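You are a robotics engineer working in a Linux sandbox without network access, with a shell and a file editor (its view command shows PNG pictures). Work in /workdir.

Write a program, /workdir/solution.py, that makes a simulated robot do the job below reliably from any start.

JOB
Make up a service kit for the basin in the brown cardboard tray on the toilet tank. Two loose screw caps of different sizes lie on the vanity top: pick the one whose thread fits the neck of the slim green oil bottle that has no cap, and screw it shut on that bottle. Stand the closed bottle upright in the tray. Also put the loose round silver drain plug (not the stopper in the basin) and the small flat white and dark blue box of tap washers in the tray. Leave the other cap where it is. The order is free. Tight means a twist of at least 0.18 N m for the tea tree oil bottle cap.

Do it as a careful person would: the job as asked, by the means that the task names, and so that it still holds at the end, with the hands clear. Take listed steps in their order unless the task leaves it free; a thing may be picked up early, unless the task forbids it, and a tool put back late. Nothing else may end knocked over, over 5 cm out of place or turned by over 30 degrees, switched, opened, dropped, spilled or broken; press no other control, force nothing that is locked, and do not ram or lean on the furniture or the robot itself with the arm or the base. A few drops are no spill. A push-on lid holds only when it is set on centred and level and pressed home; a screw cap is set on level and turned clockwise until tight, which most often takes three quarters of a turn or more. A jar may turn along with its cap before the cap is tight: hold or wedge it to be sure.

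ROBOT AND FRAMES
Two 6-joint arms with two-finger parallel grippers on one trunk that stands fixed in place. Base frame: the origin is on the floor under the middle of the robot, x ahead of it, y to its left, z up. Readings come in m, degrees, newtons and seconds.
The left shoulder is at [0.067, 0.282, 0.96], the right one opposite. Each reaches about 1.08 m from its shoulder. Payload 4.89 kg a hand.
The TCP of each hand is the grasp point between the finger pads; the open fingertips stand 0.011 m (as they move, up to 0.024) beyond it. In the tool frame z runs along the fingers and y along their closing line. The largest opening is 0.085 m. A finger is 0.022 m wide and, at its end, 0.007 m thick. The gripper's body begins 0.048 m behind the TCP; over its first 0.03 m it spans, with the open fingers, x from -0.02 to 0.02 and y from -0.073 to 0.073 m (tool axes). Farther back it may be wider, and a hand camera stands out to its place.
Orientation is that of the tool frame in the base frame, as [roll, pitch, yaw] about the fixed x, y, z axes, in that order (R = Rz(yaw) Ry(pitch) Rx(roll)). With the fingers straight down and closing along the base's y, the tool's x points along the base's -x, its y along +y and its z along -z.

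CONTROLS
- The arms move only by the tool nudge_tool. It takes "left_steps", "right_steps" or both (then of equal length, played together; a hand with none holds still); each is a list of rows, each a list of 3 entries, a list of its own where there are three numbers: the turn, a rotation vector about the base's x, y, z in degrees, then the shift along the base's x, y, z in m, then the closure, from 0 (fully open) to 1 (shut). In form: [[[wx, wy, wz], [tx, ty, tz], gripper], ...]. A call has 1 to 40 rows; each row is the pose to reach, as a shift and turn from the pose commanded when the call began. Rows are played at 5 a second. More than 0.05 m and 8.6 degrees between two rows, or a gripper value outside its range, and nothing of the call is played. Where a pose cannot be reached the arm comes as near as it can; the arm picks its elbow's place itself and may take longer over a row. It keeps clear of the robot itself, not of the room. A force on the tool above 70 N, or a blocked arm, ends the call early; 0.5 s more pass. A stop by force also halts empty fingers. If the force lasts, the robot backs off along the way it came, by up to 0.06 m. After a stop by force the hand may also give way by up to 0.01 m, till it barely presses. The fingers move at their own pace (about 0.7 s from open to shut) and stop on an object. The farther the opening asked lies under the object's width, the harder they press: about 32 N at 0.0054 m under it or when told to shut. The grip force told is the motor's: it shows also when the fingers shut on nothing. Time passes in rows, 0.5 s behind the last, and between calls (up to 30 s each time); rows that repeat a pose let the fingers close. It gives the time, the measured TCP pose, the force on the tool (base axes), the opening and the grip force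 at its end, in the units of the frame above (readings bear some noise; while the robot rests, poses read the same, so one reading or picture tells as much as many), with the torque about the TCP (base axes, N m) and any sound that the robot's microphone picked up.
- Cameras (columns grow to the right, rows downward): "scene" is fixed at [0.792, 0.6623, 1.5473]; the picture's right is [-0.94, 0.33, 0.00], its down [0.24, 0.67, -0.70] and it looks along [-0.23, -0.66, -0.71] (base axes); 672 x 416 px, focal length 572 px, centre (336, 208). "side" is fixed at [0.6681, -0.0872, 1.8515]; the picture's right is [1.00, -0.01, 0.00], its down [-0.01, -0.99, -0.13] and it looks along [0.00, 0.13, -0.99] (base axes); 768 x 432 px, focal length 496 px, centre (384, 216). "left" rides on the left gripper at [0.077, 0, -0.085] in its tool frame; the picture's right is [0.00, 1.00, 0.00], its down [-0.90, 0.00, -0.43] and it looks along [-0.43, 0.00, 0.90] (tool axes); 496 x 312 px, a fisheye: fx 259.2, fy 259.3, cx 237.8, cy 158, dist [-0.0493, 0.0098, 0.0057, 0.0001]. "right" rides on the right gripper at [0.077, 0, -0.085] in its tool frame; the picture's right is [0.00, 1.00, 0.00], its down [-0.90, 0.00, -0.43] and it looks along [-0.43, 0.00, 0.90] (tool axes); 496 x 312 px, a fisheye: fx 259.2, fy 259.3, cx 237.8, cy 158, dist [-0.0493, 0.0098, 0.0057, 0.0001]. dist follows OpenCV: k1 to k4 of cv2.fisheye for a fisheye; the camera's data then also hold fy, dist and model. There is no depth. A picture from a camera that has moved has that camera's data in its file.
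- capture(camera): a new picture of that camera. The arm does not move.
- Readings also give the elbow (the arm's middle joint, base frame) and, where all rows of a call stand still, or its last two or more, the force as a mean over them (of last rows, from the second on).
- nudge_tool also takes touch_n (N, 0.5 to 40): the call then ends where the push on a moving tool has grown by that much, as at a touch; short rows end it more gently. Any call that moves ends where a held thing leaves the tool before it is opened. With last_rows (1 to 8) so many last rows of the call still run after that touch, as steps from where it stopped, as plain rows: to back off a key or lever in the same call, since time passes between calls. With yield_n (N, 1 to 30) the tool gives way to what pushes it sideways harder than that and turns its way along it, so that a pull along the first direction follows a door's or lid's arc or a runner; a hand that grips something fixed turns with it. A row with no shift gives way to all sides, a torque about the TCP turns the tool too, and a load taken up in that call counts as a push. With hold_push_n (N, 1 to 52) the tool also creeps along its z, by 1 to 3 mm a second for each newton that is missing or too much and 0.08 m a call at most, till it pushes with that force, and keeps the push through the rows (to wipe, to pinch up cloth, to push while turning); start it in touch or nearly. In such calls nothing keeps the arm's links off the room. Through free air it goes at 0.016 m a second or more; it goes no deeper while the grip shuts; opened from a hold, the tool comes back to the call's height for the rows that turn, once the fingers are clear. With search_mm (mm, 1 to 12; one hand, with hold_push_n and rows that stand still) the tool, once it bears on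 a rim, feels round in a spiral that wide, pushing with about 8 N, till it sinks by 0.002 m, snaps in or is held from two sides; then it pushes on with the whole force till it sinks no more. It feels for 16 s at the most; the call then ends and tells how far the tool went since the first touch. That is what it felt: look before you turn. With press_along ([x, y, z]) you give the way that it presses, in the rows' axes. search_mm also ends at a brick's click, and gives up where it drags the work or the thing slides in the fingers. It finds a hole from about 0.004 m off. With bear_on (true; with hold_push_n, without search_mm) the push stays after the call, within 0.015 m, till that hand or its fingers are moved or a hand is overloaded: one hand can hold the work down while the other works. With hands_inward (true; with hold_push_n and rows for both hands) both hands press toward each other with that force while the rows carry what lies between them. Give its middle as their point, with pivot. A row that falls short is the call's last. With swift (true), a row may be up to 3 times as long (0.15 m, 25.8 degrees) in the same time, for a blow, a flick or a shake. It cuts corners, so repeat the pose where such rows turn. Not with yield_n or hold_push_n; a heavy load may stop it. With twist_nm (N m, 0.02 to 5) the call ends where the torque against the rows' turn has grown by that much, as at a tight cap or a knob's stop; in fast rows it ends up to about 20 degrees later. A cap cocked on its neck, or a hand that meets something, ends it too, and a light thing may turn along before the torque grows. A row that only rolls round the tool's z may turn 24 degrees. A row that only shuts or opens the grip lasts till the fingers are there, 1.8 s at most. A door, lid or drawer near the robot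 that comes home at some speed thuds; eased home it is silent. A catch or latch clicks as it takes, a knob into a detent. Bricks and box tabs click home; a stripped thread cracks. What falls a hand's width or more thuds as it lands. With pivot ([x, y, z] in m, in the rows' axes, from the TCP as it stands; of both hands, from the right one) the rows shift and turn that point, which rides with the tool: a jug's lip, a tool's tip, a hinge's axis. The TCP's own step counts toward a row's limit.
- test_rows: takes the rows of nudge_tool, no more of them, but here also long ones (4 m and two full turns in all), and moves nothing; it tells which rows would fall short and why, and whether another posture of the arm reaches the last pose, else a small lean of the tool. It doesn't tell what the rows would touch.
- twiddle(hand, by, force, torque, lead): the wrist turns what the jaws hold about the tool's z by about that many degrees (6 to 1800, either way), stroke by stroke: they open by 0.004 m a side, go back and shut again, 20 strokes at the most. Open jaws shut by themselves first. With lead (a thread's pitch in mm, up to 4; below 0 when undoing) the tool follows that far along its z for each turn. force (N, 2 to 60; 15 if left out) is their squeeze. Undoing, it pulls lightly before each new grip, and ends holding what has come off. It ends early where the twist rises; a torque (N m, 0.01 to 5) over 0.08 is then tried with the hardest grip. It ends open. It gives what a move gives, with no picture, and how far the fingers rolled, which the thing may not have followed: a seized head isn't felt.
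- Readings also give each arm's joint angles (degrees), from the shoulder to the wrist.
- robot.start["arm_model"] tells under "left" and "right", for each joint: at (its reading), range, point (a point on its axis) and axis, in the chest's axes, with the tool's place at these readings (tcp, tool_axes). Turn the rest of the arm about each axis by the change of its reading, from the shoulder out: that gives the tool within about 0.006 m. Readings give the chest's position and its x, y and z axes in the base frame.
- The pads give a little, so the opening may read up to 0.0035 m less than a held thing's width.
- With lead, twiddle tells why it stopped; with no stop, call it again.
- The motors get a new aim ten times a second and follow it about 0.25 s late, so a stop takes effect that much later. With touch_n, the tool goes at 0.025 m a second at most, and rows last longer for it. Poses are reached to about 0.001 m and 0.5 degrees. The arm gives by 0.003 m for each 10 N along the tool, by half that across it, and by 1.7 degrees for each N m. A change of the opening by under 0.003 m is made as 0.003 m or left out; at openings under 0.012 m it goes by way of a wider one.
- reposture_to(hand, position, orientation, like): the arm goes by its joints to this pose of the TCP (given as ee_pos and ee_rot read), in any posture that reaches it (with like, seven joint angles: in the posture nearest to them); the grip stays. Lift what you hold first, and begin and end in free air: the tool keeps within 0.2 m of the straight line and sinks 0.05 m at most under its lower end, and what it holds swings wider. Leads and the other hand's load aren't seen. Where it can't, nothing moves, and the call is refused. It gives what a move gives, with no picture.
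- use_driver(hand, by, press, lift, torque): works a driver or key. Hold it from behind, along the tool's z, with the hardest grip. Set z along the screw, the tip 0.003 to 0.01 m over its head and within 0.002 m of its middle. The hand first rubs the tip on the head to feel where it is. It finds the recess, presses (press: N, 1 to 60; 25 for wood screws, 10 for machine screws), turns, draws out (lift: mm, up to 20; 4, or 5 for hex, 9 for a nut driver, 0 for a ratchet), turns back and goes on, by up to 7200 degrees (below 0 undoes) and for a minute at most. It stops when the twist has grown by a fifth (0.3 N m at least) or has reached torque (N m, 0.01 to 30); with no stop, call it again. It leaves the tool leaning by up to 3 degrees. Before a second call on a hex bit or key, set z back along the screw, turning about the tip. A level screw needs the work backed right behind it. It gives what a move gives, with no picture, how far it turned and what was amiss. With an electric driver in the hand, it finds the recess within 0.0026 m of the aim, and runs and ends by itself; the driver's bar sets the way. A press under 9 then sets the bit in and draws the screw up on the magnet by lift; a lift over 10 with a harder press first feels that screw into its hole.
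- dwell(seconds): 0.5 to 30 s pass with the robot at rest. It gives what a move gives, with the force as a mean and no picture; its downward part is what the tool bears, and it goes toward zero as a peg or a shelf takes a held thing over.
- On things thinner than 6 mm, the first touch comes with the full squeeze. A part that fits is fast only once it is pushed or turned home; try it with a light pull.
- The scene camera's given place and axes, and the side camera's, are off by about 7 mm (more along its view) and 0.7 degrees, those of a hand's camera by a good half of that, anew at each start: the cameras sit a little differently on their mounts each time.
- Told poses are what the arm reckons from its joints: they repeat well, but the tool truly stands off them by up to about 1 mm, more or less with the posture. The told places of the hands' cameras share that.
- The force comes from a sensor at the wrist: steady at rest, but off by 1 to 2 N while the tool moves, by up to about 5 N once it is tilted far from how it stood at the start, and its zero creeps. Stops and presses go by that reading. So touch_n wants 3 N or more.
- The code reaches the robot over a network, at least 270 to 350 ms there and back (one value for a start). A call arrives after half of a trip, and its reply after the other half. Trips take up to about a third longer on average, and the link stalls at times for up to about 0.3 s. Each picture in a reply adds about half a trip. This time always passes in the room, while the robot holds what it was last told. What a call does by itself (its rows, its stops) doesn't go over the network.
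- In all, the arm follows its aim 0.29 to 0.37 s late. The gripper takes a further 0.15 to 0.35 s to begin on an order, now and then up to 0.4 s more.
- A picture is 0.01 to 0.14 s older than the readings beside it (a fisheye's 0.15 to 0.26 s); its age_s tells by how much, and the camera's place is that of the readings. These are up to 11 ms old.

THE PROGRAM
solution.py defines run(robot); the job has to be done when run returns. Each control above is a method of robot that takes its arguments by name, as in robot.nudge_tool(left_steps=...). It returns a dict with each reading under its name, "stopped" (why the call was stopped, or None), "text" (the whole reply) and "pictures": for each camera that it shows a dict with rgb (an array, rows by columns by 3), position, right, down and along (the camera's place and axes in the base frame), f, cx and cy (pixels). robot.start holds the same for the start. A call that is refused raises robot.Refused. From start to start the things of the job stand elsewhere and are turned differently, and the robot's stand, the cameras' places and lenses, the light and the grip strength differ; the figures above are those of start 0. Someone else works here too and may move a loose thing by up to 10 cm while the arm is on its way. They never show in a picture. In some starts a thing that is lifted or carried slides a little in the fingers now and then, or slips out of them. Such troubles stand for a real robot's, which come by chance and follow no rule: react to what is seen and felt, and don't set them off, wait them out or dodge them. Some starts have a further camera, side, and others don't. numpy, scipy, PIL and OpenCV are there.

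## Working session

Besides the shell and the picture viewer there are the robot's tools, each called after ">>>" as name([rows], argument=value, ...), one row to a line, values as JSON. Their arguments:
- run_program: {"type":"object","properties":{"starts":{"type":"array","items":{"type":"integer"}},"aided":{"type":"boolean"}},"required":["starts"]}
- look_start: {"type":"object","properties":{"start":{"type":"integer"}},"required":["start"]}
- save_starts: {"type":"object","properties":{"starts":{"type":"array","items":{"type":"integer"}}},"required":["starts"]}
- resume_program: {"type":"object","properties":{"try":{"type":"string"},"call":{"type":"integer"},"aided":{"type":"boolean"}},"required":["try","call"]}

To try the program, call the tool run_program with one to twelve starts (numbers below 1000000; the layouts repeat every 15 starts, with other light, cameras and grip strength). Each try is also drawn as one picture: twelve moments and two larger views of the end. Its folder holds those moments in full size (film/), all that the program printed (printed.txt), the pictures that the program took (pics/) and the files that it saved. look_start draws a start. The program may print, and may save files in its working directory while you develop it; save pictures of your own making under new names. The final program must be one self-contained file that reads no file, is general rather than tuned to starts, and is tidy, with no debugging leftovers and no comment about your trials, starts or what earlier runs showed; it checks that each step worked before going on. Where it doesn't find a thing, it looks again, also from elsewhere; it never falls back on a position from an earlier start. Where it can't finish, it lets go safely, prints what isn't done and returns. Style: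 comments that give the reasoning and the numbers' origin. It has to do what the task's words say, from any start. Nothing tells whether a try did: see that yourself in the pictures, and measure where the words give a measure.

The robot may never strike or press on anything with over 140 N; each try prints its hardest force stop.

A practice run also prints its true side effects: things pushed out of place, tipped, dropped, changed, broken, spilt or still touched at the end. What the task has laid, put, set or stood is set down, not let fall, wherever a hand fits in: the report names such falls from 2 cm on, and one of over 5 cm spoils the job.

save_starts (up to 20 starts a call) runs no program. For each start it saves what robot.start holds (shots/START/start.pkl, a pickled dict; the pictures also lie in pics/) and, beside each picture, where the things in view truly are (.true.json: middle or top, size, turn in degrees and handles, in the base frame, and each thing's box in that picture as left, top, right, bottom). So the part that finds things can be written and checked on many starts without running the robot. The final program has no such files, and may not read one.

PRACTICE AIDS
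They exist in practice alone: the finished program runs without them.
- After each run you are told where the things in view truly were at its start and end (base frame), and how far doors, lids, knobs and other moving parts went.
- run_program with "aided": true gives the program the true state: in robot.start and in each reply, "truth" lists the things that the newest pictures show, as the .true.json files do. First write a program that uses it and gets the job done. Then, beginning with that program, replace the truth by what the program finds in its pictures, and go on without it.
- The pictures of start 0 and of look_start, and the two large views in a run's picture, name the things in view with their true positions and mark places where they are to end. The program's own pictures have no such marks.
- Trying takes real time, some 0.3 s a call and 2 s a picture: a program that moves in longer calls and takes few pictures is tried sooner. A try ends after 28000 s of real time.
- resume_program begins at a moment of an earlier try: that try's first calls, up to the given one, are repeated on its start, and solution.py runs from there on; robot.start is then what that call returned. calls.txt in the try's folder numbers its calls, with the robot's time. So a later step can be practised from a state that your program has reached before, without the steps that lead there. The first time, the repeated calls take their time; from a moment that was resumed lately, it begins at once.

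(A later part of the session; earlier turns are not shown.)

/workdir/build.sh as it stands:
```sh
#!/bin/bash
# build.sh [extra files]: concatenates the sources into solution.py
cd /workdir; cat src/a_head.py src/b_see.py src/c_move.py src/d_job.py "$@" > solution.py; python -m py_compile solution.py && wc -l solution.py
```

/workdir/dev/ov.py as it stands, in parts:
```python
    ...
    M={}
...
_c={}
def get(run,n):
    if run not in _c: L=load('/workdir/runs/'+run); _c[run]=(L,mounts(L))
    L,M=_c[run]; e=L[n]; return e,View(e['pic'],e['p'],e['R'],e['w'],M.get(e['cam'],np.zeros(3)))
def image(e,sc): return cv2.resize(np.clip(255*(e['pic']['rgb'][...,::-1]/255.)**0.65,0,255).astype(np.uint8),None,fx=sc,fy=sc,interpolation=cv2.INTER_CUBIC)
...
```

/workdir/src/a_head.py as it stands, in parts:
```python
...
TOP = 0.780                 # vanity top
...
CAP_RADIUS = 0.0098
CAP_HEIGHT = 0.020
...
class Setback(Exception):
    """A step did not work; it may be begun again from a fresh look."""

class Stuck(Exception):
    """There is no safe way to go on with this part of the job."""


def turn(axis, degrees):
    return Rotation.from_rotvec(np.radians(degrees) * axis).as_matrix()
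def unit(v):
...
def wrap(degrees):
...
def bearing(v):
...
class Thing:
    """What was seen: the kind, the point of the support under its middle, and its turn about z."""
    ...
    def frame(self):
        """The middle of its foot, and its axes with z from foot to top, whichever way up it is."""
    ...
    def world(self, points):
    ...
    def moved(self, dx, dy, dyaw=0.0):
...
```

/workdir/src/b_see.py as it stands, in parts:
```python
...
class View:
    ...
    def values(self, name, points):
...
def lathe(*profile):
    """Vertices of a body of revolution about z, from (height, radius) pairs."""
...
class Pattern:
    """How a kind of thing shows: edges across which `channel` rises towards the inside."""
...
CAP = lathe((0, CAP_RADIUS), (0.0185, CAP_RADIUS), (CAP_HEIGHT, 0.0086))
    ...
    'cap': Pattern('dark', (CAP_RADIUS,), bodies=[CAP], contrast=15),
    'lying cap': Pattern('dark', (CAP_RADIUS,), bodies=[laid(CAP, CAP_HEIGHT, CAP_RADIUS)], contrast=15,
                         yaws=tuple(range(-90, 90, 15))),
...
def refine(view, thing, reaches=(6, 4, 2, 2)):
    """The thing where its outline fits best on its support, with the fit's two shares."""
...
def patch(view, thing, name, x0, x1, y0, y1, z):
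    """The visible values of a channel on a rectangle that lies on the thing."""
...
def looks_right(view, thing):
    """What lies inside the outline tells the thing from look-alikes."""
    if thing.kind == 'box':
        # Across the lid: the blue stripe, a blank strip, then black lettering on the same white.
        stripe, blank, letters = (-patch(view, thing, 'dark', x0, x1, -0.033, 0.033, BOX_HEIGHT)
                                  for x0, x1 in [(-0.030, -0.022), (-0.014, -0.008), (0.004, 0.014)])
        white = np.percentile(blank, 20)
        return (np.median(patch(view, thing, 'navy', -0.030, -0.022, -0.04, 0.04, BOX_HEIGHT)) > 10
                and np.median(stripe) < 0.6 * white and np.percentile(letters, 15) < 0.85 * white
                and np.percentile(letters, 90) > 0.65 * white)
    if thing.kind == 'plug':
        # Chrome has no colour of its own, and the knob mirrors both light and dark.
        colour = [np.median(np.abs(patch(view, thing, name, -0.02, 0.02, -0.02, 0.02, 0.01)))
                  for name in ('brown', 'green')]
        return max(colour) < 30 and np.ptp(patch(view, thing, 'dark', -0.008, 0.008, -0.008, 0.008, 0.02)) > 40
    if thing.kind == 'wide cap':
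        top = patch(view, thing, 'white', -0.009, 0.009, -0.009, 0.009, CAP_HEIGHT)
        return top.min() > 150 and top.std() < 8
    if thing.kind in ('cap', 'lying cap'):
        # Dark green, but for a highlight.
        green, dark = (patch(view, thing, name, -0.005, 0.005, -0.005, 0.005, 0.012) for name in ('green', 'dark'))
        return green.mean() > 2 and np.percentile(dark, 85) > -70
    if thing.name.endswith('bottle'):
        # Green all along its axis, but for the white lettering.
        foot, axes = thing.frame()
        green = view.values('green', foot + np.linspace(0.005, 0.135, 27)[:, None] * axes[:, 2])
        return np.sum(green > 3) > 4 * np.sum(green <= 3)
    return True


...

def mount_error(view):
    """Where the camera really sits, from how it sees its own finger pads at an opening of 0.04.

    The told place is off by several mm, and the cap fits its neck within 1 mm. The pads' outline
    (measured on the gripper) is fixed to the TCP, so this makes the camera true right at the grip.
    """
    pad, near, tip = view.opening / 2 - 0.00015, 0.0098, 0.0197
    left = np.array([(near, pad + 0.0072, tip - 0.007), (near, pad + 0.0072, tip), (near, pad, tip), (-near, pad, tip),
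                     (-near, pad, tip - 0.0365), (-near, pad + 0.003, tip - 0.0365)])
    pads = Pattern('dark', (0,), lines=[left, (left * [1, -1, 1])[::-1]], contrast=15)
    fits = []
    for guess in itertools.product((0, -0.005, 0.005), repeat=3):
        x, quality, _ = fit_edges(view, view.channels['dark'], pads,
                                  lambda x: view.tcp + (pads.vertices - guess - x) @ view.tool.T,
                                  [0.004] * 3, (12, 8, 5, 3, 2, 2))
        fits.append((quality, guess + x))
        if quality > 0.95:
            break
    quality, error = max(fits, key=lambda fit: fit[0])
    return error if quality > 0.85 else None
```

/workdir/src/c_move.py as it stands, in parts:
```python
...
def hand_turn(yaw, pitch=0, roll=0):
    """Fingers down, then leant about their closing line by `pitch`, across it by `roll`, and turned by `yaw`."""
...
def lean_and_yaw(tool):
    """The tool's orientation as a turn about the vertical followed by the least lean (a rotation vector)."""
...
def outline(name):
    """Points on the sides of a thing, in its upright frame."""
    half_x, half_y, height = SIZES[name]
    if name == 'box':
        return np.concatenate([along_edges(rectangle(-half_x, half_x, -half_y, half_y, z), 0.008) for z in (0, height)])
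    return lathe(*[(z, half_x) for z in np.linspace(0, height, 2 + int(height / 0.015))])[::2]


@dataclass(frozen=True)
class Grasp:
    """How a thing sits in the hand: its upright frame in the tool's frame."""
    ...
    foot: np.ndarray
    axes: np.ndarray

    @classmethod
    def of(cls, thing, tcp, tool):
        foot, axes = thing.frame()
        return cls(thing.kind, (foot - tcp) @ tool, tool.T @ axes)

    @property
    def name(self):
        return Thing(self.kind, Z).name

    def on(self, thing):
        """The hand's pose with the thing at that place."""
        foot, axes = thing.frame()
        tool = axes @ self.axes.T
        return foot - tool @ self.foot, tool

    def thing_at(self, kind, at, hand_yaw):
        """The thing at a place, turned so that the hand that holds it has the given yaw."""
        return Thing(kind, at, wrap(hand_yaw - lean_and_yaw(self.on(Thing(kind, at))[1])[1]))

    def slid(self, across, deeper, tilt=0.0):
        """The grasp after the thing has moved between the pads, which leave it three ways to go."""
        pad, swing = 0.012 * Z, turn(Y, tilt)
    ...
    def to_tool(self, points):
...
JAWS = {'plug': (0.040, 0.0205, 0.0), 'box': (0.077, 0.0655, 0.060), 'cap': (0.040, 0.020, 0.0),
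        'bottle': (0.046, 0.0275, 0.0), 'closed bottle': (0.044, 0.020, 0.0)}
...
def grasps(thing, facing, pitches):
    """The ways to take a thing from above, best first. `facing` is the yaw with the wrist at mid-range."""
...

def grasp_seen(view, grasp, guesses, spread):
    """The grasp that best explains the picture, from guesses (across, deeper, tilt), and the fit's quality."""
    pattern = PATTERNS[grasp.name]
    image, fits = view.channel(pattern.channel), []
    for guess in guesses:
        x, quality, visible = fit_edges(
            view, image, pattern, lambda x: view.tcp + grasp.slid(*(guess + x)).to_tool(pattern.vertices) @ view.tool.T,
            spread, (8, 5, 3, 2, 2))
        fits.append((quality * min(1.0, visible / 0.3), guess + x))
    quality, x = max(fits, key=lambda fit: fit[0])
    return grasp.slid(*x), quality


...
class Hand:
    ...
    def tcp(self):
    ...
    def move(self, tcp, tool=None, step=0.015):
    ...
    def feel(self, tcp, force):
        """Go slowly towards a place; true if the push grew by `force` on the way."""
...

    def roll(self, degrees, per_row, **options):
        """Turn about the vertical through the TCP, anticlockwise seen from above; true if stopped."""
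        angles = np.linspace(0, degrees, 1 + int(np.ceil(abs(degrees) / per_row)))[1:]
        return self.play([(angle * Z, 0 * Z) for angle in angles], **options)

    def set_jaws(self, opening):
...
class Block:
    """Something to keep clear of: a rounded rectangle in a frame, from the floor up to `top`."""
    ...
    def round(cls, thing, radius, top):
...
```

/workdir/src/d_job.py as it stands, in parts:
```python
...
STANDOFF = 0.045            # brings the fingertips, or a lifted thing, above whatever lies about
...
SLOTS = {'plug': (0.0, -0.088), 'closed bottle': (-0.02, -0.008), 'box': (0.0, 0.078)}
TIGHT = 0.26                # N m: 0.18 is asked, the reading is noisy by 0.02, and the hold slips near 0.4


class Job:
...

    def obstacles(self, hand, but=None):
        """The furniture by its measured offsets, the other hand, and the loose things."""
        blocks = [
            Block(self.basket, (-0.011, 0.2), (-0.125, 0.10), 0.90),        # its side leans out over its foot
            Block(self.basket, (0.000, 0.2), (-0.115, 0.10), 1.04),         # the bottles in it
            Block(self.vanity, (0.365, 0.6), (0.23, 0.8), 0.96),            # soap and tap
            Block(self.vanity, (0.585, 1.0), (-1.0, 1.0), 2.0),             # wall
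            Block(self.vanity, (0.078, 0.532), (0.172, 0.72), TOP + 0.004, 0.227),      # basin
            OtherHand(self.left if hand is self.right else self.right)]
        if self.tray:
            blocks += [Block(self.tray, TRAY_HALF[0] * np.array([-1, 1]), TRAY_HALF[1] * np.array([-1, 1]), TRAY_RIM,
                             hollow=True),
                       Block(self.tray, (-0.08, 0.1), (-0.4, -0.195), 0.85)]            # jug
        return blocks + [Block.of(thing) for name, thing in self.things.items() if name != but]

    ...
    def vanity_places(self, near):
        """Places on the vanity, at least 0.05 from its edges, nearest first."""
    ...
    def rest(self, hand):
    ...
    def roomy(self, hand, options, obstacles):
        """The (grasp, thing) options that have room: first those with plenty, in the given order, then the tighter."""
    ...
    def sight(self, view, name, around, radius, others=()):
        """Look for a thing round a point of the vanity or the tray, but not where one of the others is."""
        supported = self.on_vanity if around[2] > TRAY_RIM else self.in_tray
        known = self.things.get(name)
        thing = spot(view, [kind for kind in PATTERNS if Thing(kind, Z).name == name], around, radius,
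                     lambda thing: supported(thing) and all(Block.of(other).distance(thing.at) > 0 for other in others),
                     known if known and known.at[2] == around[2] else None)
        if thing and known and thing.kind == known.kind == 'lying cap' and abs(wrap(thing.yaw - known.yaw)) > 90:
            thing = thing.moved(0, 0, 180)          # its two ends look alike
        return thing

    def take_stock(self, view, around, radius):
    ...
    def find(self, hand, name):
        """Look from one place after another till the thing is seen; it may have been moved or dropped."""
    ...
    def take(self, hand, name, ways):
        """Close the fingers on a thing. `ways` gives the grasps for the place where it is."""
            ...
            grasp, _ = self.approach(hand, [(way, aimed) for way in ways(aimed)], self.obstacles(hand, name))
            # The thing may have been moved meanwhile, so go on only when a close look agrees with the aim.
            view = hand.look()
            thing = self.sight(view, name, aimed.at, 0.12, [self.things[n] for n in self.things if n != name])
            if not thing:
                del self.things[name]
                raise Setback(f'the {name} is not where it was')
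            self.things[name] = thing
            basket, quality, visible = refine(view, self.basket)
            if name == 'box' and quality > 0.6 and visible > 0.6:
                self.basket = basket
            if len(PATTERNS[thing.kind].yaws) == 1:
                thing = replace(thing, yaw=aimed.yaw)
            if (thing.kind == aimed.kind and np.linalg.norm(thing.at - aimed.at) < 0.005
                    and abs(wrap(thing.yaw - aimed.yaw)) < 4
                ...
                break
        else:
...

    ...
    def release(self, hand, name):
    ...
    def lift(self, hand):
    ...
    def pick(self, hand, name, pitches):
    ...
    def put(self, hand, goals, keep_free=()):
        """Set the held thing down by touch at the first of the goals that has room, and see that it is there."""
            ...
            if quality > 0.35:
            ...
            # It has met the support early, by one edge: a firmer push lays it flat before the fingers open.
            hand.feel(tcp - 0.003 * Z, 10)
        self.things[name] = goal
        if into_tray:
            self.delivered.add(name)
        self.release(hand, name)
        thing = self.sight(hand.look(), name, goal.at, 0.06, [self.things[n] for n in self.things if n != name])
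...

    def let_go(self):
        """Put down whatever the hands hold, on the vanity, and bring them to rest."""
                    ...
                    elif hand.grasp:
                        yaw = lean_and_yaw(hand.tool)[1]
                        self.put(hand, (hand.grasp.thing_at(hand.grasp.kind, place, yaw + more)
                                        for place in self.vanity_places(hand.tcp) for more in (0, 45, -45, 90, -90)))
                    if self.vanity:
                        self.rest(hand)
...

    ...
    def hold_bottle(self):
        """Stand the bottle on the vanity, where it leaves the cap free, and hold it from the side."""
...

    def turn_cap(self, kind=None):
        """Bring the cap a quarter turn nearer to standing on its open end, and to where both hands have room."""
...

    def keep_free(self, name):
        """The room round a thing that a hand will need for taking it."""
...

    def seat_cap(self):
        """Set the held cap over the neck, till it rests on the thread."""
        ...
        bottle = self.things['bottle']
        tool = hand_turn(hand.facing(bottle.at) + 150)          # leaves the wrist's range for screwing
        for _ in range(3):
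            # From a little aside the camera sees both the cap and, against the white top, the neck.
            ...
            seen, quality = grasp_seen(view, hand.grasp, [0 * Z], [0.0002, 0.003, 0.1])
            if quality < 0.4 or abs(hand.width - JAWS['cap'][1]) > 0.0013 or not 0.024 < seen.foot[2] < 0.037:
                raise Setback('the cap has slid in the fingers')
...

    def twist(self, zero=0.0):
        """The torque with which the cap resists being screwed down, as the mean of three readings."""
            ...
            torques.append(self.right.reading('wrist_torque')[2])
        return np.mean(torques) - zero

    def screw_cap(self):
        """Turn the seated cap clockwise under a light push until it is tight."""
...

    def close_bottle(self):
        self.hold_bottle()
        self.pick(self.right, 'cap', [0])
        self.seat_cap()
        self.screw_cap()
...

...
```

View /workdir/dev/v.png

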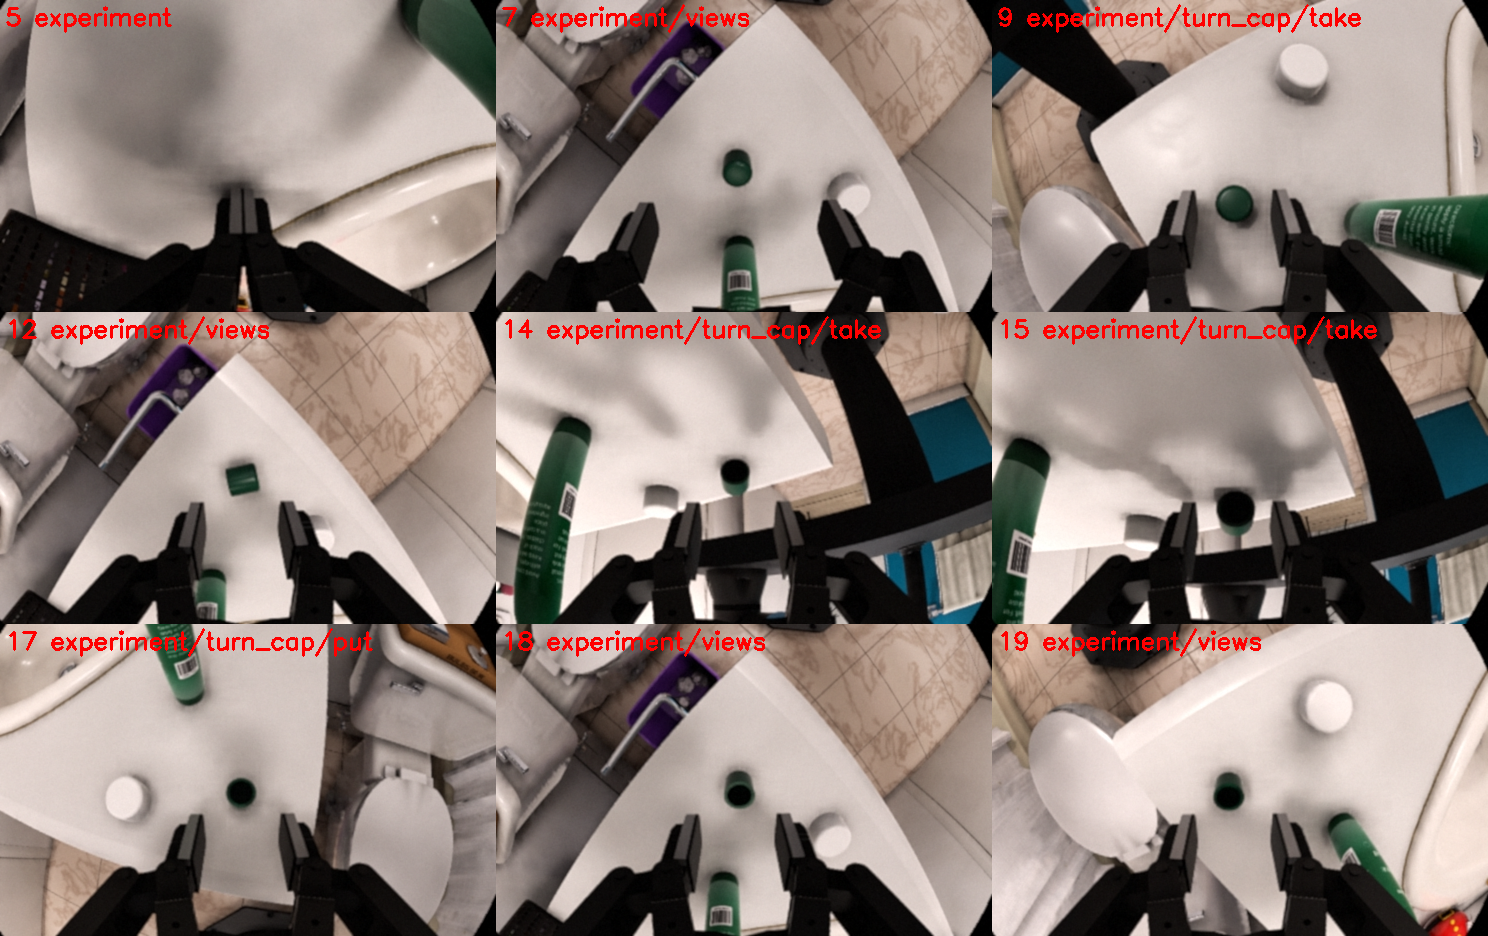

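```bash
cd /workdir/dev && cat data.py && cat t_see.py && cat > t_end.py <<'EOF'
exec(open('/workdir/dev/ov.py').read())
import glob
def ends(view, cap):
    foot, axes = cap.frame()
    facing = unit(view.eye - foot - CAP_HEIGHT/2*axes[:,2]) @ axes[:, 2]
    disc = lathe(*[(CAP_HEIGHT*(facing>0), r) for r in (0.001,0.003,0.005)])
    g = view.values('green', foot + disc @ axes.T); d = -view.values('dark', foot + disc @ axes.T)
    wall = lathe(*[(z, 0.0088) for z in (0.002,0.01,0.018)])
    gw = view.values('green', foot + wall @ axes.T); dw=-view.values('dark', foot + wall @ axes.T)
    return f'facing {facing:5.2f} end green {np.nanmedian(g):5.1f} red {np.nanmedian(d):5.1f} wall green p25/50/75 {np.round(np.nanpercentile(gw,[25,50,75]),1)} red p50 {np.nanmedian(dw):.0f} dist {np.linalg.norm(view.eye-foot):.2f}'
for n,kind,yaw in [(4,'cap',0),(7,'cap',0),(8,'cap',0),(9,'cap',0),(11,'lying cap',147),(12,'lying cap',147),(13,'lying cap',147),(14,'lying cap',147),(15,'lying cap',147),(17,'cap',0),(18,'cap',0),(19,'cap',0)]:
    e,v=get('016_start0',n)
    tr=[t for t in e['truth'] if t['name']=='tea tree oil bottle cap'][0]
    t,q,vis=refine(v,Thing(kind,np.r_[tr['centre'][:2],TOP],yaw))
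    print(n,kind,tr.get('tilt'),f'q{q:.2f}',ends(v,t))
for run in sorted(glob.glob('/workdir/runs/007*')+glob.glob('/workdir/runs/006*')):
    run=run.split('/')[-1]
    get(run,0); L=_c[run][0]; k=0
    for n,e in enumerate(L):
        tr=[t for t in e['truth'] or [] if t['name']=='tea tree oil bottle cap']
        if not tr or abs(tr[0]['centre'][2]-0.79)>0.003 or e['cam'] not in('left','right'): continue
        e,v=get(run,n)
        t,q,vis=refine(v,Thing('cap',np.r_[tr[0]['centre'][:2],TOP]))
        if q>0.6 and vis>0.9:
            k+=1
            if k%4==1: print(run,n,tr[0].get('tilt'),f'q{q:.2f}',ends(v,t))
EOF
python t_end.py
```

```text
import pickle,glob,numpy as np,cv2
from scipy.spatial.transform import Rotation as Rot
np.set_printoptions(precision=2,suppress=True,linewidth=170)
NAMES={'tea tree oil bottle':'bot','tea tree oil bottle cap':'cap','plug':'plug','tap washer box':'box','bulb tray':'tray','mouthwash bottle cap':'wcap'}
RUNS=sorted(glob.glob('/workdir/runs/00[67]_*'))
def load(r):
    out=[]
    for tag,c,p,t,rd in pickle.load(open(r+'/log.pkl','rb')):
        T={NAMES[x['name']]:x for x in (t or []) if x['name'] in NAMES}
        out.append(dict(tag=tag,cam=c,pic=p,T=T,p=np.array(rd[c+'_ee_pos']),R=Rot.from_euler('xyz',rd[c+'_ee_rot'],degrees=True).as_matrix(),w=rd[c+'_gripper_width'],rd=rd,run=r.split('/')[-1]))
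    return out
def draw(rgb,d,sc=3,roi=None,txt=''):
    im=cv2.resize(np.clip(255*(rgb[:,:,::-1]/255.)**0.7,0,255).astype(np.uint8),None,fx=sc,fy=sc,interpolation=cv2.INTER_CUBIC)
    for p,q,g in zip(d['p'],d['q'],d['good']):
        cv2.circle(im,tuple(np.round((p+.5)*sc-.5).astype(int).tolist()),1,(0,255,255) if g else (0,0,255),-1)
    if roi:
        c=np.clip(d['p'].mean(0),roi,[496-roi,312-roi]).astype(int); im=im[(c[1]-roi)*sc:(c[1]+roi)*sc,(c[0]-roi)*sc:(c[0]+roi)*sc].copy()
    cv2.putText(im,txt,(3,14),0,0.5,(255,0,255),1)
    return im
import sys,time; sys.path.insert(0,'/workdir/dev')
from data import *
exec(open('/workdir/src/a_head.py').read()+open('/workdir/src/b_see.py').read())
KIND={'tray':['tray'],'plug':['plug'],'box':['box'],'cap':['cap','lying cap'],'wcap':['wide cap'],'bot':['lying bottle'],'vanity':['vanity']}
def mounts(L):
    M={}
    for cam in('left','right'):
        e=[e for e in L if e['cam']==cam and e['tag'] in('cap','bot')][0]
        M[cam]=mount_error(View(e['pic'],e['p'],e['R'],e['w'],np.zeros(3)))
    return M
def truth(e,k,L):
    if k=='vanity':
        t=L[3]['T']['tray']; c=np.array(t.get('top',t.get('centre'))); return np.array([c[0]-0.47,c[1]+0.3,TOP]),0
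    if k not in e['T']: return None
    t=e['T'][k]
    if k=='tray': c=np.array(t.get('top',t.get('centre'))); return np.array([c[0],c[1],TRAY_FLOOR]),t['yaw']+90
    z=t['foot_top_z'][0]
    if min(abs(z-TOP),abs(z-TRAY_FLOOR))>0.0015 or (k=='bot' and t['tilt']!=90): return None
    return np.array([*t['centre'][:2],TOP if z>0.75 else TRAY_FLOOR]),t['yaw']+(-90 if k=='bot' else 90)
if __name__=='__main__':
  TAGS={'vanity':'survey survey2 rsurvey','tray':'tray plugover plugdone boxover boxdone botover final','plug':'survey rsurvey plug plug2 plugdone final botdone','box':'survey rsurvey box box2 boxdone final botdone','cap':'survey rsurvey survey2 bot bot2 cap0 cap cap2','wcap':'survey rsurvey survey2 bot cap0','bot':'survey rsurvey survey2 bot bot2 cal0 cal1'}
  D={r:load(r) for r in RUNS if '006_start2' not in r}; MM={r:mounts(L) for r,L in D.items()}
  for k in sys.argv[1].split(','):
    for tag in TAGS[k].split():
        out=[];fails=[];t0=time.time()
        for r,L in D.items():
            for n,e in enumerate(L):
                if e['tag']!=tag: continue
                tr=truth(e,k,L)
                if tr is None: continue
                v=View(e['pic'],e['p'],e['R'],e['w'],MM[r][e['cam']])
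                th=spot(v,KIND[k],tr[0]+[0.021,-0.013,0],0.15)
                t2,q,vis=refine(v,Thing(KIND[k][0],tr[0],tr[1]))
                if th is None or np.linalg.norm(th.at-tr[0])>0.012 or th.kind!=KIND[k][0]: fails.append((e['run'][4:],n,None if th is None else (th.kind,np.round(th.at-tr[0],3).tolist()),round(float(q),2),round(float(vis),2),bool(looks_right(v,t2)))); continue
                out.append(np.r_[1000*(th.at-tr[0])[:2],wrap(th.yaw-tr[1]) if k in('tray','box','bot','vanity') else 0,refine(v,th)[1:]])
        out=np.array(out).reshape(-1,5)
        print(k,tag,len(out),'mean',out.mean(0),'sd',out.std(0)[:3],'minq',out.min(0)[3:] if len(out) else '','t%.1f'%((time.time()-t0)/max(1,len(out)+len(fails))),fails)Traceback (most recent call last):
  File "/workdir/dev/t_end.py", line 13, in <module>
    tr=[t for t in e['truth'] if t['name']=='tea tree oil bottle cap'][0]
                   ~^^^^^^^^^
KeyError: 'truth'
```

```bash
cd /workdir/dev && sed -i "s/tr=\[t for t in e\['truth'\] if t\['name'\]=='tea tree oil bottle cap'\]\[0\]/tr=e['T']['cap']/; s/tr=\[t for t in e\['truth'\] or \[\] if t\['name'\]=='tea tree oil bottle cap'\]/tr=[e['T']['cap']] if 'cap' in e['T'] else []/" t_end.py && sed -i "s/M.get(e\['cam'\],np.zeros(3))/np.zeros(3) if M.get(e['cam']) is None else M[e['cam']]/" ov.py && python t_end.py
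```

```text
4 cap 0 q1.00 facing  0.98 end green  13.5 red  21.4 wall green p25/50/75 [6.1 7.8 9.6] red p50 58 dist 0.34
7 cap 0 q1.00 facing  0.88 end green  12.9 red  42.7 wall green p25/50/75 [ 6.7  9.  12.1] red p50 35 dist 0.18
8 cap 0 q0.72 facing  0.99 end green  11.9 red  48.1 wall green p25/50/75 [ 6.   7.8 10.2] red p50 49 dist 0.19
9 cap 0 q0.95 facing  1.00 end green  11.3 red  26.5 wall green p25/50/75 [ 8.   9.5 10.8] red p50 19 dist 0.15
11 lying cap 90 q1.00 facing  0.92 end green   4.6 red   4.9 wall green p25/50/75 [3.7 5.3 7.3] red p50 17 dist 0.19
12 lying cap 90 q0.99 facing  0.06 end green   6.9 red 107.6 wall green p25/50/75 [ 9.  10.6 13. ] red p50 26 dist 0.18
13 lying cap 90 q1.00 facing  0.46 end green   6.8 red  27.2 wall green p25/50/75 [ 7.7 10.  11.8] red p50 20 dist 0.18
14 lying cap 90 q0.86 facing -0.89 end green  -0.1 red   1.1 wall green p25/50/75 [0.3 4.3 7.9] red p50 31 dist 0.17
15 lying cap 90 q0.97 facing -0.94 end green  -0.1 red   1.1 wall green p25/50/75 [-0.   1.3  4.6] red p50 11 dist 0.13
17 cap 180 q0.83 facing  0.98 end green   0.9 red   2.3 wall green p25/50/75 [4.1 6.7 7.8] red p50 28 dist 0.19
18 cap 180 q1.00 facing  0.89 end green   1.0 red   0.8 wall green p25/50/75 [4.3 6.5 9.3] red p50 52 dist 0.18
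19 cap 180 q0.92 facing  0.89 end green   0.5 red   0.8 wall green p25/50/75 [4.2 6.1 7.5] red p50 24 dist 0.18
006_start0 0 0 q0.91 facing  0.98 end green  14.2 red  22.5 wall green p25/50/75 [5.9 7.8 9.9] red p50 46 dist 0.37
006_start0 16 0 q0.90 facing  0.97 end green  14.9 red  24.6 wall green p25/50/75 [ 7.2  8.9 11.2] red p50 37 dist 0.32
006_start0 21 0 q1.00 facing  0.93 end green  14.2 red  25.9 wall green p25/50/75 [ 5.6  8.1 10.6] red p50 52 dist 0.30
006_start10 0 0 q1.00 facing  0.98 end green  13.9 red  19.9 wall green p25/50/75 [ 7.2  8.6 10.3] red p50 32 dist 0.36
006_start10 19 0 q0.97 facing  0.98 end green  13.6 red  15.7 wall green p25/50/75 [ 6.8  8.1 10. ] red p50 28 dist 0.31
006_start10 23 0 q0.90 facing  0.98 end green  13.9 red  15.8 wall green p25/50/75 [ 7.8  8.9 10.6] red p50 23 dist 0.31
006_start10 28 0 q1.00 facing  0.93 end green  13.8 red  19.0 wall green p25/50/75 [ 5.8  7.8 10.5] red p50 34 dist 0.28
006_start2 0 0 q1.00 facing  0.96 end green  10.6 red  20.0 wall green p25/50/75 [2.9 4.4 6.5] red p50 33 dist 0.36
006_start2 24 0 q0.90 facing  0.95 end green  11.2 red   7.0 wall green p25/50/75 [5.1 7.6 9.6] red p50 15 dist 0.18
006_start2 30 0 q1.00 facing  0.76 end green   9.5 red  34.5 wall green p25/50/75 [1.4 4.6 7. ] red p50 29 dist 0.22
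006_start2 36 0 q0.95 facing  0.90 end green  10.2 red   4.6 wall green p25/50/75 [2.8 4.4 7.4] red p50 21 dist 0.22
006_start2 40 0 q1.00 facing  0.92 end green  11.2 red   8.3 wall green p25/50/75 [3.  5.  7.6] red p50 30 dist 0.29
006_start2 44 0 q1.00 facing  0.90 end green  10.9 red   5.8 wall green p25/50/75 [2.9 5.3 7.6] red p50 23 dist 0.22
006_start2 48 0 q1.00 facing  0.90 end green  11.2 red   6.8 wall green p25/50/75 [2.9 5.3 7.9] red p50 24 dist 0.22
006_start2 52 0 q1.00 facing  0.90 end green  10.6 red   7.3 wall green p25/50/75 [3.1 5.3 7.2] red p50 25 dist 0.22
006_start2 56 0 q1.00 facing  0.96 end green  12.3 red   7.9 wall green p25/50/75 [ 5.1  7.4 10.2] red p50 22 dist 0.19
006_start3 0 0 q0.94 facing  0.97 end green  12.6 red  16.2 wall green p25/50/75 [4.3 6.  8.2] red p50 43 dist 0.37
006_start3 16 0 q0.95 facing  0.96 end green  12.3 red  14.4 wall green p25/50/75 [4.1 6.8 9.3] red p50 33 dist 0.32
006_start3 21 0 q1.00 facing  0.92 end green  12.2 red  17.8 wall green p25/50/75 [4.2 7.4 9.4] red p50 22 dist 0.30
007_start1 0 0 q0.85 facing  0.97 end green  14.6 red  17.2 wall green p25/50/75 [5.9 7.5 9.5] red p50 43 dist 0.36
007_start1 16 0 q1.00 facing  0.97 end green  13.9 red  15.4 wall green p25/50/75 [6.2 7.9 9.9] red p50 33 dist 0.32
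007_start1 21 0 q1.00 facing  0.93 end green  12.9 red  20.0 wall green p25/50/75 [4.4 6.8 9.7] red p50 30 dist 0.29
007_start11 0 0 q1.00 facing  0.95 end green  15.1 red  21.3 wall green p25/50/75 [ 7.3  9.2 11.8] red p50 33 dist 0.37
007_start11 16 0 q0.93 facing  0.93 end green  16.3 red  16.7 wall green p25/50/75 [ 6.8  9.4 12.3] red p50 28 dist 0.33
007_start11 21 0 q1.00 facing  0.93 end green  14.4 red  24.7 wall green p25/50/75 [ 6.9 10.3 12.7] red p50 32 dist 0.29
007_start13 0 0 q0.88 facing  0.97 end green  14.2 red  14.2 wall green p25/50/75 [5.3 7.  8.7] red p50 35 dist 0.36
007_start13 13 0 q1.00 facing  0.81 end green  11.5 red  45.9 wall green p25/50/75 [2.6 6.8 9.1] red p50 18 dist 0.23
007_start13 19 0 q0.86 facing  0.86 end green  12.3 red   5.3 wall green p25/50/75 [ 5.4  9.2 12. ] red p50 9 dist 0.12
007_start2 0 0 q1.00 facing  0.96 end green  10.8 red  19.1 wall green p25/50/75 [3.  4.7 6.5] red p50 32 dist 0.36
007_start2 17 0 q0.91 facing  0.95 end green  11.7 red   8.2 wall green p25/50/75 [ 4.7  7.  10.2] red p50 17 dist 0.18
007_start2 22 0 q1.00 facing  0.88 end green   8.2 red   9.3 wall green p25/50/75 [3.  5.1 6.8] red p50 16 dist 0.18
007_start4 0 0 q1.00 facing  0.95 end green  11.7 red  14.1 wall green p25/50/75 [3.7 6.2 7.7] red p50 27 dist 0.37
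007_start4 23 0 q0.90 facing  0.93 end green  12.5 red  13.1 wall green p25/50/75 [3.6 6.2 8.6] red p50 21 dist 0.32
007_start4 29 0 q1.00 facing  0.89 end green   8.5 red  11.0 wall green p25/50/75 [3.9 6.1 7.5] red p50 13 dist 0.19
007_start5 0 0 q1.00 facing  0.98 end green  13.9 red  18.6 wall green p25/50/75 [ 6.9  8.  10.2] red p50 30 dist 0.36
007_start5 16 0 q0.97 facing  0.97 end green  13.3 red  20.2 wall green p25/50/75 [ 7.2  8.6 10.6] red p50 27 dist 0.32
007_start5 21 0 q1.00 facing  0.93 end green  13.0 red  21.1 wall green p25/50/75 [5.1 8.  9.9] red p50 35 dist 0.29
007_start7 0 0 q1.00 facing  0.98 end green  13.9 red  20.1 wall green p25/50/75 [ 6.7  7.6 10.2] red p50 30 dist 0.36
007_start7 16 0 q1.00 facing  0.97 end green  13.8 red  20.6 wall green p25/50/75 [ 6.2  8.5 10.9] red p50 31 dist 0.31
007_start7 21 0 q1.00 facing  0.93 end green  13.4 red  26.5 wall green p25/50/75 [ 3.8  8.  10.9] red p50 31 dist 0.30
007_start8 0 0 q1.00 facing  0.99 end green  13.2 red  37.0 wall green p25/50/75 [5.9 7.4 9.5] red p50 34 dist 0.36
007_start8 10 0 q1.00 facing  0.74 end green  12.1 red  36.7 wall green p25/50/75 [3.  6.3 9.2] red p50 21 dist 0.26
007_start8 18 0 q0.87 facing  0.93 end green  13.5 red  10.3 wall green p25/50/75 [ 5.4  9.9 13.2] red p50 13 dist 0.15
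007_start8 23 0 q1.00 facing  0.86 end green   8.0 red  10.2 wall green p25/50/75 [4.8 7.  7.9] red p50 11 dist 0.15
```

```bash
cd /workdir && python - <<'EOF'
import re
def sub(f,a,b):
    s=open(f).read(); assert s.count(a)==1,(f,a,s.count(a)); open(f,'w').write(s.replace(a,b))
B='src/b_see.py'; D='src/d_job.py'; A='src/a_head.py'
sub(A,'''class Stuck(Exception):
    """There is no safe way to go on with this part of the job."""


''','')
sub(B,'''    'lying cap': Pattern(''','''    'upturned cap': Pattern('dark', (CAP_RADIUS,), bodies=[CAP_HEIGHT * Z - CAP], contrast=15),
    'lying cap': Pattern(''')
sub(B,'''    if thing.kind in ('cap', 'lying cap'):
        # Dark green, but for a highlight.
        green, dark = (patch(view, thing, name, -0.005, 0.005, -0.005, 0.005, 0.012) for name in ('green', 'dark'))
        return green.mean() > 2 and np.percentile(dark, 85) > -70
''','''    if thing.name == 'cap':
        # Dark green, but for a highlight and the hole.
        foot, axes = thing.frame()
        wall = foot + lathe(*[(z, 0.0088) for z in (0.002, 0.010, 0.018)]) @ axes.T
        green, dark = (np.nanpercentile(view.values(name, wall), 75) for name in ('green', 'dark'))
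        return green > 3 and dark > -70
''')
sub(B,'''def mount_error(view):''','''def right_way_round(view, cap, known):
    """The cap's ends have the same outline, but the top shows green (5 and more) and the hole black (1 or less)."""
    foot, axes = cap.frame()
    facing = unit(view.eye - foot) @ axes[:, 2]
    if abs(facing) > 0.6:
        end = foot + lathe(*[(CAP_HEIGHT * (facing > 0), r) for r in (0.001, 0.003, 0.005)]) @ axes.T
        wrong = (np.nanmedian(view.values('green', end)) < 2.5) == (facing > 0)
    else:
        wrong = known and known.frame()[1][:, 2] @ axes[:, 2] < -0.3
    if wrong and cap.kind == 'lying cap':
        return cap.moved(0, 0, 180)
    return replace(cap, kind='upturned cap' if cap.upright else 'cap') if wrong else cap


def mount_error(view):''')
sub(D,'''        if thing and known and thing.kind == known.kind == 'lying cap' and abs(wrap(thing.yaw - known.yaw)) > 90:
            thing = thing.moved(0, 0, 180)          # its two ends look alike
        return thing
''','''        return right_way_round(view, thing, known) if thing and name == 'cap' else thing
''')
sub(D,'''            basket, quality, visible = refine(view, self.basket)
            if name == 'box' and quality > 0.6 and visible > 0.6:
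                self.basket = basket
''','''            if name == 'box':
                # It may lie so close to the basket that every millimetre counts.
                basket, quality, visible = refine(view, self.basket)
                if quality > 0.6 and visible > 0.6:
                    self.basket = basket
''')
sub(D,'''            hand.feel(tcp - 0.003 * Z, 10)
''','''            hand.feel(tcp - 0.003 * Z, 10)
        if into_tray and hand.tcp[2] > tcp[2] + 0.022:
            hand.move(hand.tcp + STANDOFF * Z)
            raise Setback(f'the {name} has met something above the floor of the tray')
''')
sub(D,'''                        yaw = lean_and_yaw(hand.tool)[1]
                        self.put(hand, (hand.grasp.thing_at(hand.grasp.kind, place, yaw + more)
                                        for place in self.vanity_places(hand.tcp) for more in (0, 45, -45, 90, -90)))
''','''                        self.put_aside(hand, hand.tcp)
''')
sub(D,'''    def let_go(self):''','''    def keep_free(self, *names):
        """The room round these things that a hand will need for taking them."""
        return [Block.round(self.things[name], 0.065, 1.1) for name in names if name in self.things]

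    def put_aside(self, hand, near):
        """Set the held thing down on the vanity, out of the way of the bottle and its cap."""
        grasp, yaw = hand.grasp, lean_and_yaw(hand.tool)[1]
        self.put(hand, (grasp.thing_at(grasp.kind, place, yaw + more) for place in self.vanity_places(near)
                        for more in (0, 45, -45, 90, -90, 135, -135, 180)), self.keep_free('bottle', 'cap'))

    def let_go(self):''')
s=open(D).read()
a=s.index('    def turn_cap(self'); b=s.index('    def seat_cap(self')
s=s[:a]+'''    def ready_cap(self):
        """See to it that the cap stands on its open end, where the right hand can take it from straight above."""
        hand = self.right
        for _ in range(4):
            cap = self.things.get('cap') or self.find(hand, 'cap')
            if any(self.roomy(hand, [(way, cap) for way in self.cap_grasps(cap)], self.obstacles(hand, 'cap', 'bottle'))):
                return
            self.pick(hand, 'cap', (35, -35))
            hand.grasp = quarter_turned(hand.grasp)
            self.put_aside(hand, self.vanity.world((0.08, 0.06, 0)))
        raise Setback('the cap will not stand')

    def cap_grasps(self, cap):
        return grasps(cap, self.right.facing(cap.at), [0]) if cap.upright else []

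'''+s[b:]
open(D,'w').write(s)
sub(D,'def obstacles(self, hand, but=None):','def obstacles(self, hand, *but):')
sub(D,'if name != but]','if name not in but]')
sub(D,'''        self.hold_bottle()
        self.pick(self.right, 'cap', [0])
''','''        self.ready_cap()
        self.hold_bottle()
        self.take(self.right, 'cap', self.cap_grasps)
        self.lift(self.right)
''')
sub(D,'''abs(hand.width - JAWS['cap'][1]) > 0.0013 or ''','')
sub('src/c_move.py','''def grasp_seen(''','''def quarter_turned(grasp):
    """The grasp by which to put a cap down a quarter turn nearer to upright: upturned, lying, standing."""
    kind = 'cap' if grasp.axes[2, 2] < 0 else 'lying cap'           # the hand has to end above it
    if grasp.kind != 'lying cap':
        # It is round: count its turn so that it will lie with the hand above it.
        grasp = replace(grasp, axes=grasp.axes @ turn(Z, bearing(grasp.axes[2])))
    if kind == grasp.kind:
        return grasp
    # The hand turns by 75 degrees only, which keeps its camera off the top; the cap tips the rest.
    up_now, up_then = (grasp.axes @ Thing(k, Z).frame()[1][2] for k in (grasp.kind, kind))
    swing = turn(unit(np.cross(up_then, up_now)), 15)
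    middle = grasp.to_tool(CAP_HEIGHT / 2 * Z)
    return Grasp(kind, middle + swing @ (grasp.foot - middle), swing @ grasp.axes)


def grasp_seen(''')
EOF
grep -n "twiddle" -r runs/00*/calls.txt | head -3; sed -n 1,5p runs/016_start0/calls.txt; tail -3 runs/016_start0/calls.txt
```

```text
runs/004_start0/calls.txt:39:39 80.7 s twiddle
1 1.4 s nudge_tool
2 3.6 s nudge_tool
3 4.0 s capture
4 6.3 s nudge_tool
5 9.4 s nudge_tool
168 328.0 s capture
169 331.5 s nudge_tool
170 331.9 s capture
```

```bash
cd /workdir && python - <<'EOF'
def sub(f,a,b):
    s=open(f).read(); assert s.count(a)==1,(f,a,s.count(a)); open(f,'w').write(s.replace(a,b))
C='src/c_move.py'; D='src/d_job.py'
sub(C,'''    def roll(self, degrees, per_row, **options):
        """Turn about the vertical through the TCP, anticlockwise seen from above; true if stopped."""
        angles = np.linspace(0, degrees, 1 + int(np.ceil(abs(degrees) / per_row)))[1:]
''','''    @property
    def roll(self):
        """With the fingers down: how far the wrist is from mid-range, anticlockwise seen from above."""
        return wrap(lean_and_yaw(self.tool)[1] - self.facing(self.tcp))

    def roll_to(self, roll, per_row=8, **options):
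        """Turn about the vertical through the TCP; true if stopped."""
        angles = np.linspace(0, roll - self.roll, 2 + int(abs(roll - self.roll) / per_row))[1:]
''')
s=open(D).read()
a=s.index('    def screw_cap(self'); b=s.index('    def close_bottle(self')
s=s[:a]+'''    def regrip_cap(self, roll):
        hand = self.right
        grasp, hand.grasp = hand.grasp, None
        hand.set_jaws(0.032)
        hand.roll_to(roll, 20)
        hand.grasp = grasp
        hand.set_jaws(0.0)

    def screw_cap(self):
        """Turn the seated cap clockwise under a light push until it is tight."""
        hand, zero = self.right, self.twist()
        for stroke in range(3):
            if stroke:
                self.regrip_cap(STROKE)
            if hand.roll_to(-STROKE + 10, hold_push_n=5, twist_nm=0.15):
                if stroke == 0 and hand.roll > 0:
                    break                       # it resists within half a turn, so it is cocked
                # The stop comes late and springs back: go on in small steps, reading the twist at rest.
                twists = [self.twist() - zero]
                while twists[-1] < TIGHT and len(twists) < 10:
                    hand.roll_to(hand.roll - 3)
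                    twists.append(self.twist() - zero)
                if max(twists) > TIGHT_ENOUGH:
                    return
                break
        self.take_cap_off()
        raise Setback('the cap did not come tight')

    def take_cap_off(self):
        """Undo the cap until a light pull lifts it; if it never does, leave it on the neck."""
        hand = self.right
        for _ in range(4):
            hand.roll_to(STROKE + 10)
            if not hand.feel(hand.tcp + 0.03 * Z, 6):
                return
            self.regrip_cap(-STROKE + 10)
        self.release(hand, 'cap')

'''+s[b:]
open(D,'w').write(s)
sub(D,'''    def twist(self, zero=0.0):''','''    def twist(self):''')
sub(D,'''np.mean(torques) - zero''','''np.mean(torques)''')
sub(D,'''        tool = hand_turn(hand.facing(bottle.at) + 150)          # leaves the wrist's range for screwing
''','''        tool = hand_turn(hand.facing(bottle.at) + STROKE)
''')
sub(D,'''TIGHT = 0.26                # N m: 0.18 is asked, the reading is noisy by 0.02, and the hold slips near 0.4
''','''STROKE = 150                # the wrist rolls 175 to either side; this leaves some for the last tightening
TIGHT = 0.26                # N m: 0.18 is asked, the reading is noisy by 0.02, and the hold slips near 0.4
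TIGHT_ENOUGH = 0.21         # where the fingers slip before that
''')
EOF
./build.sh dev/tail.py
```

```text
1359 solution.py
```

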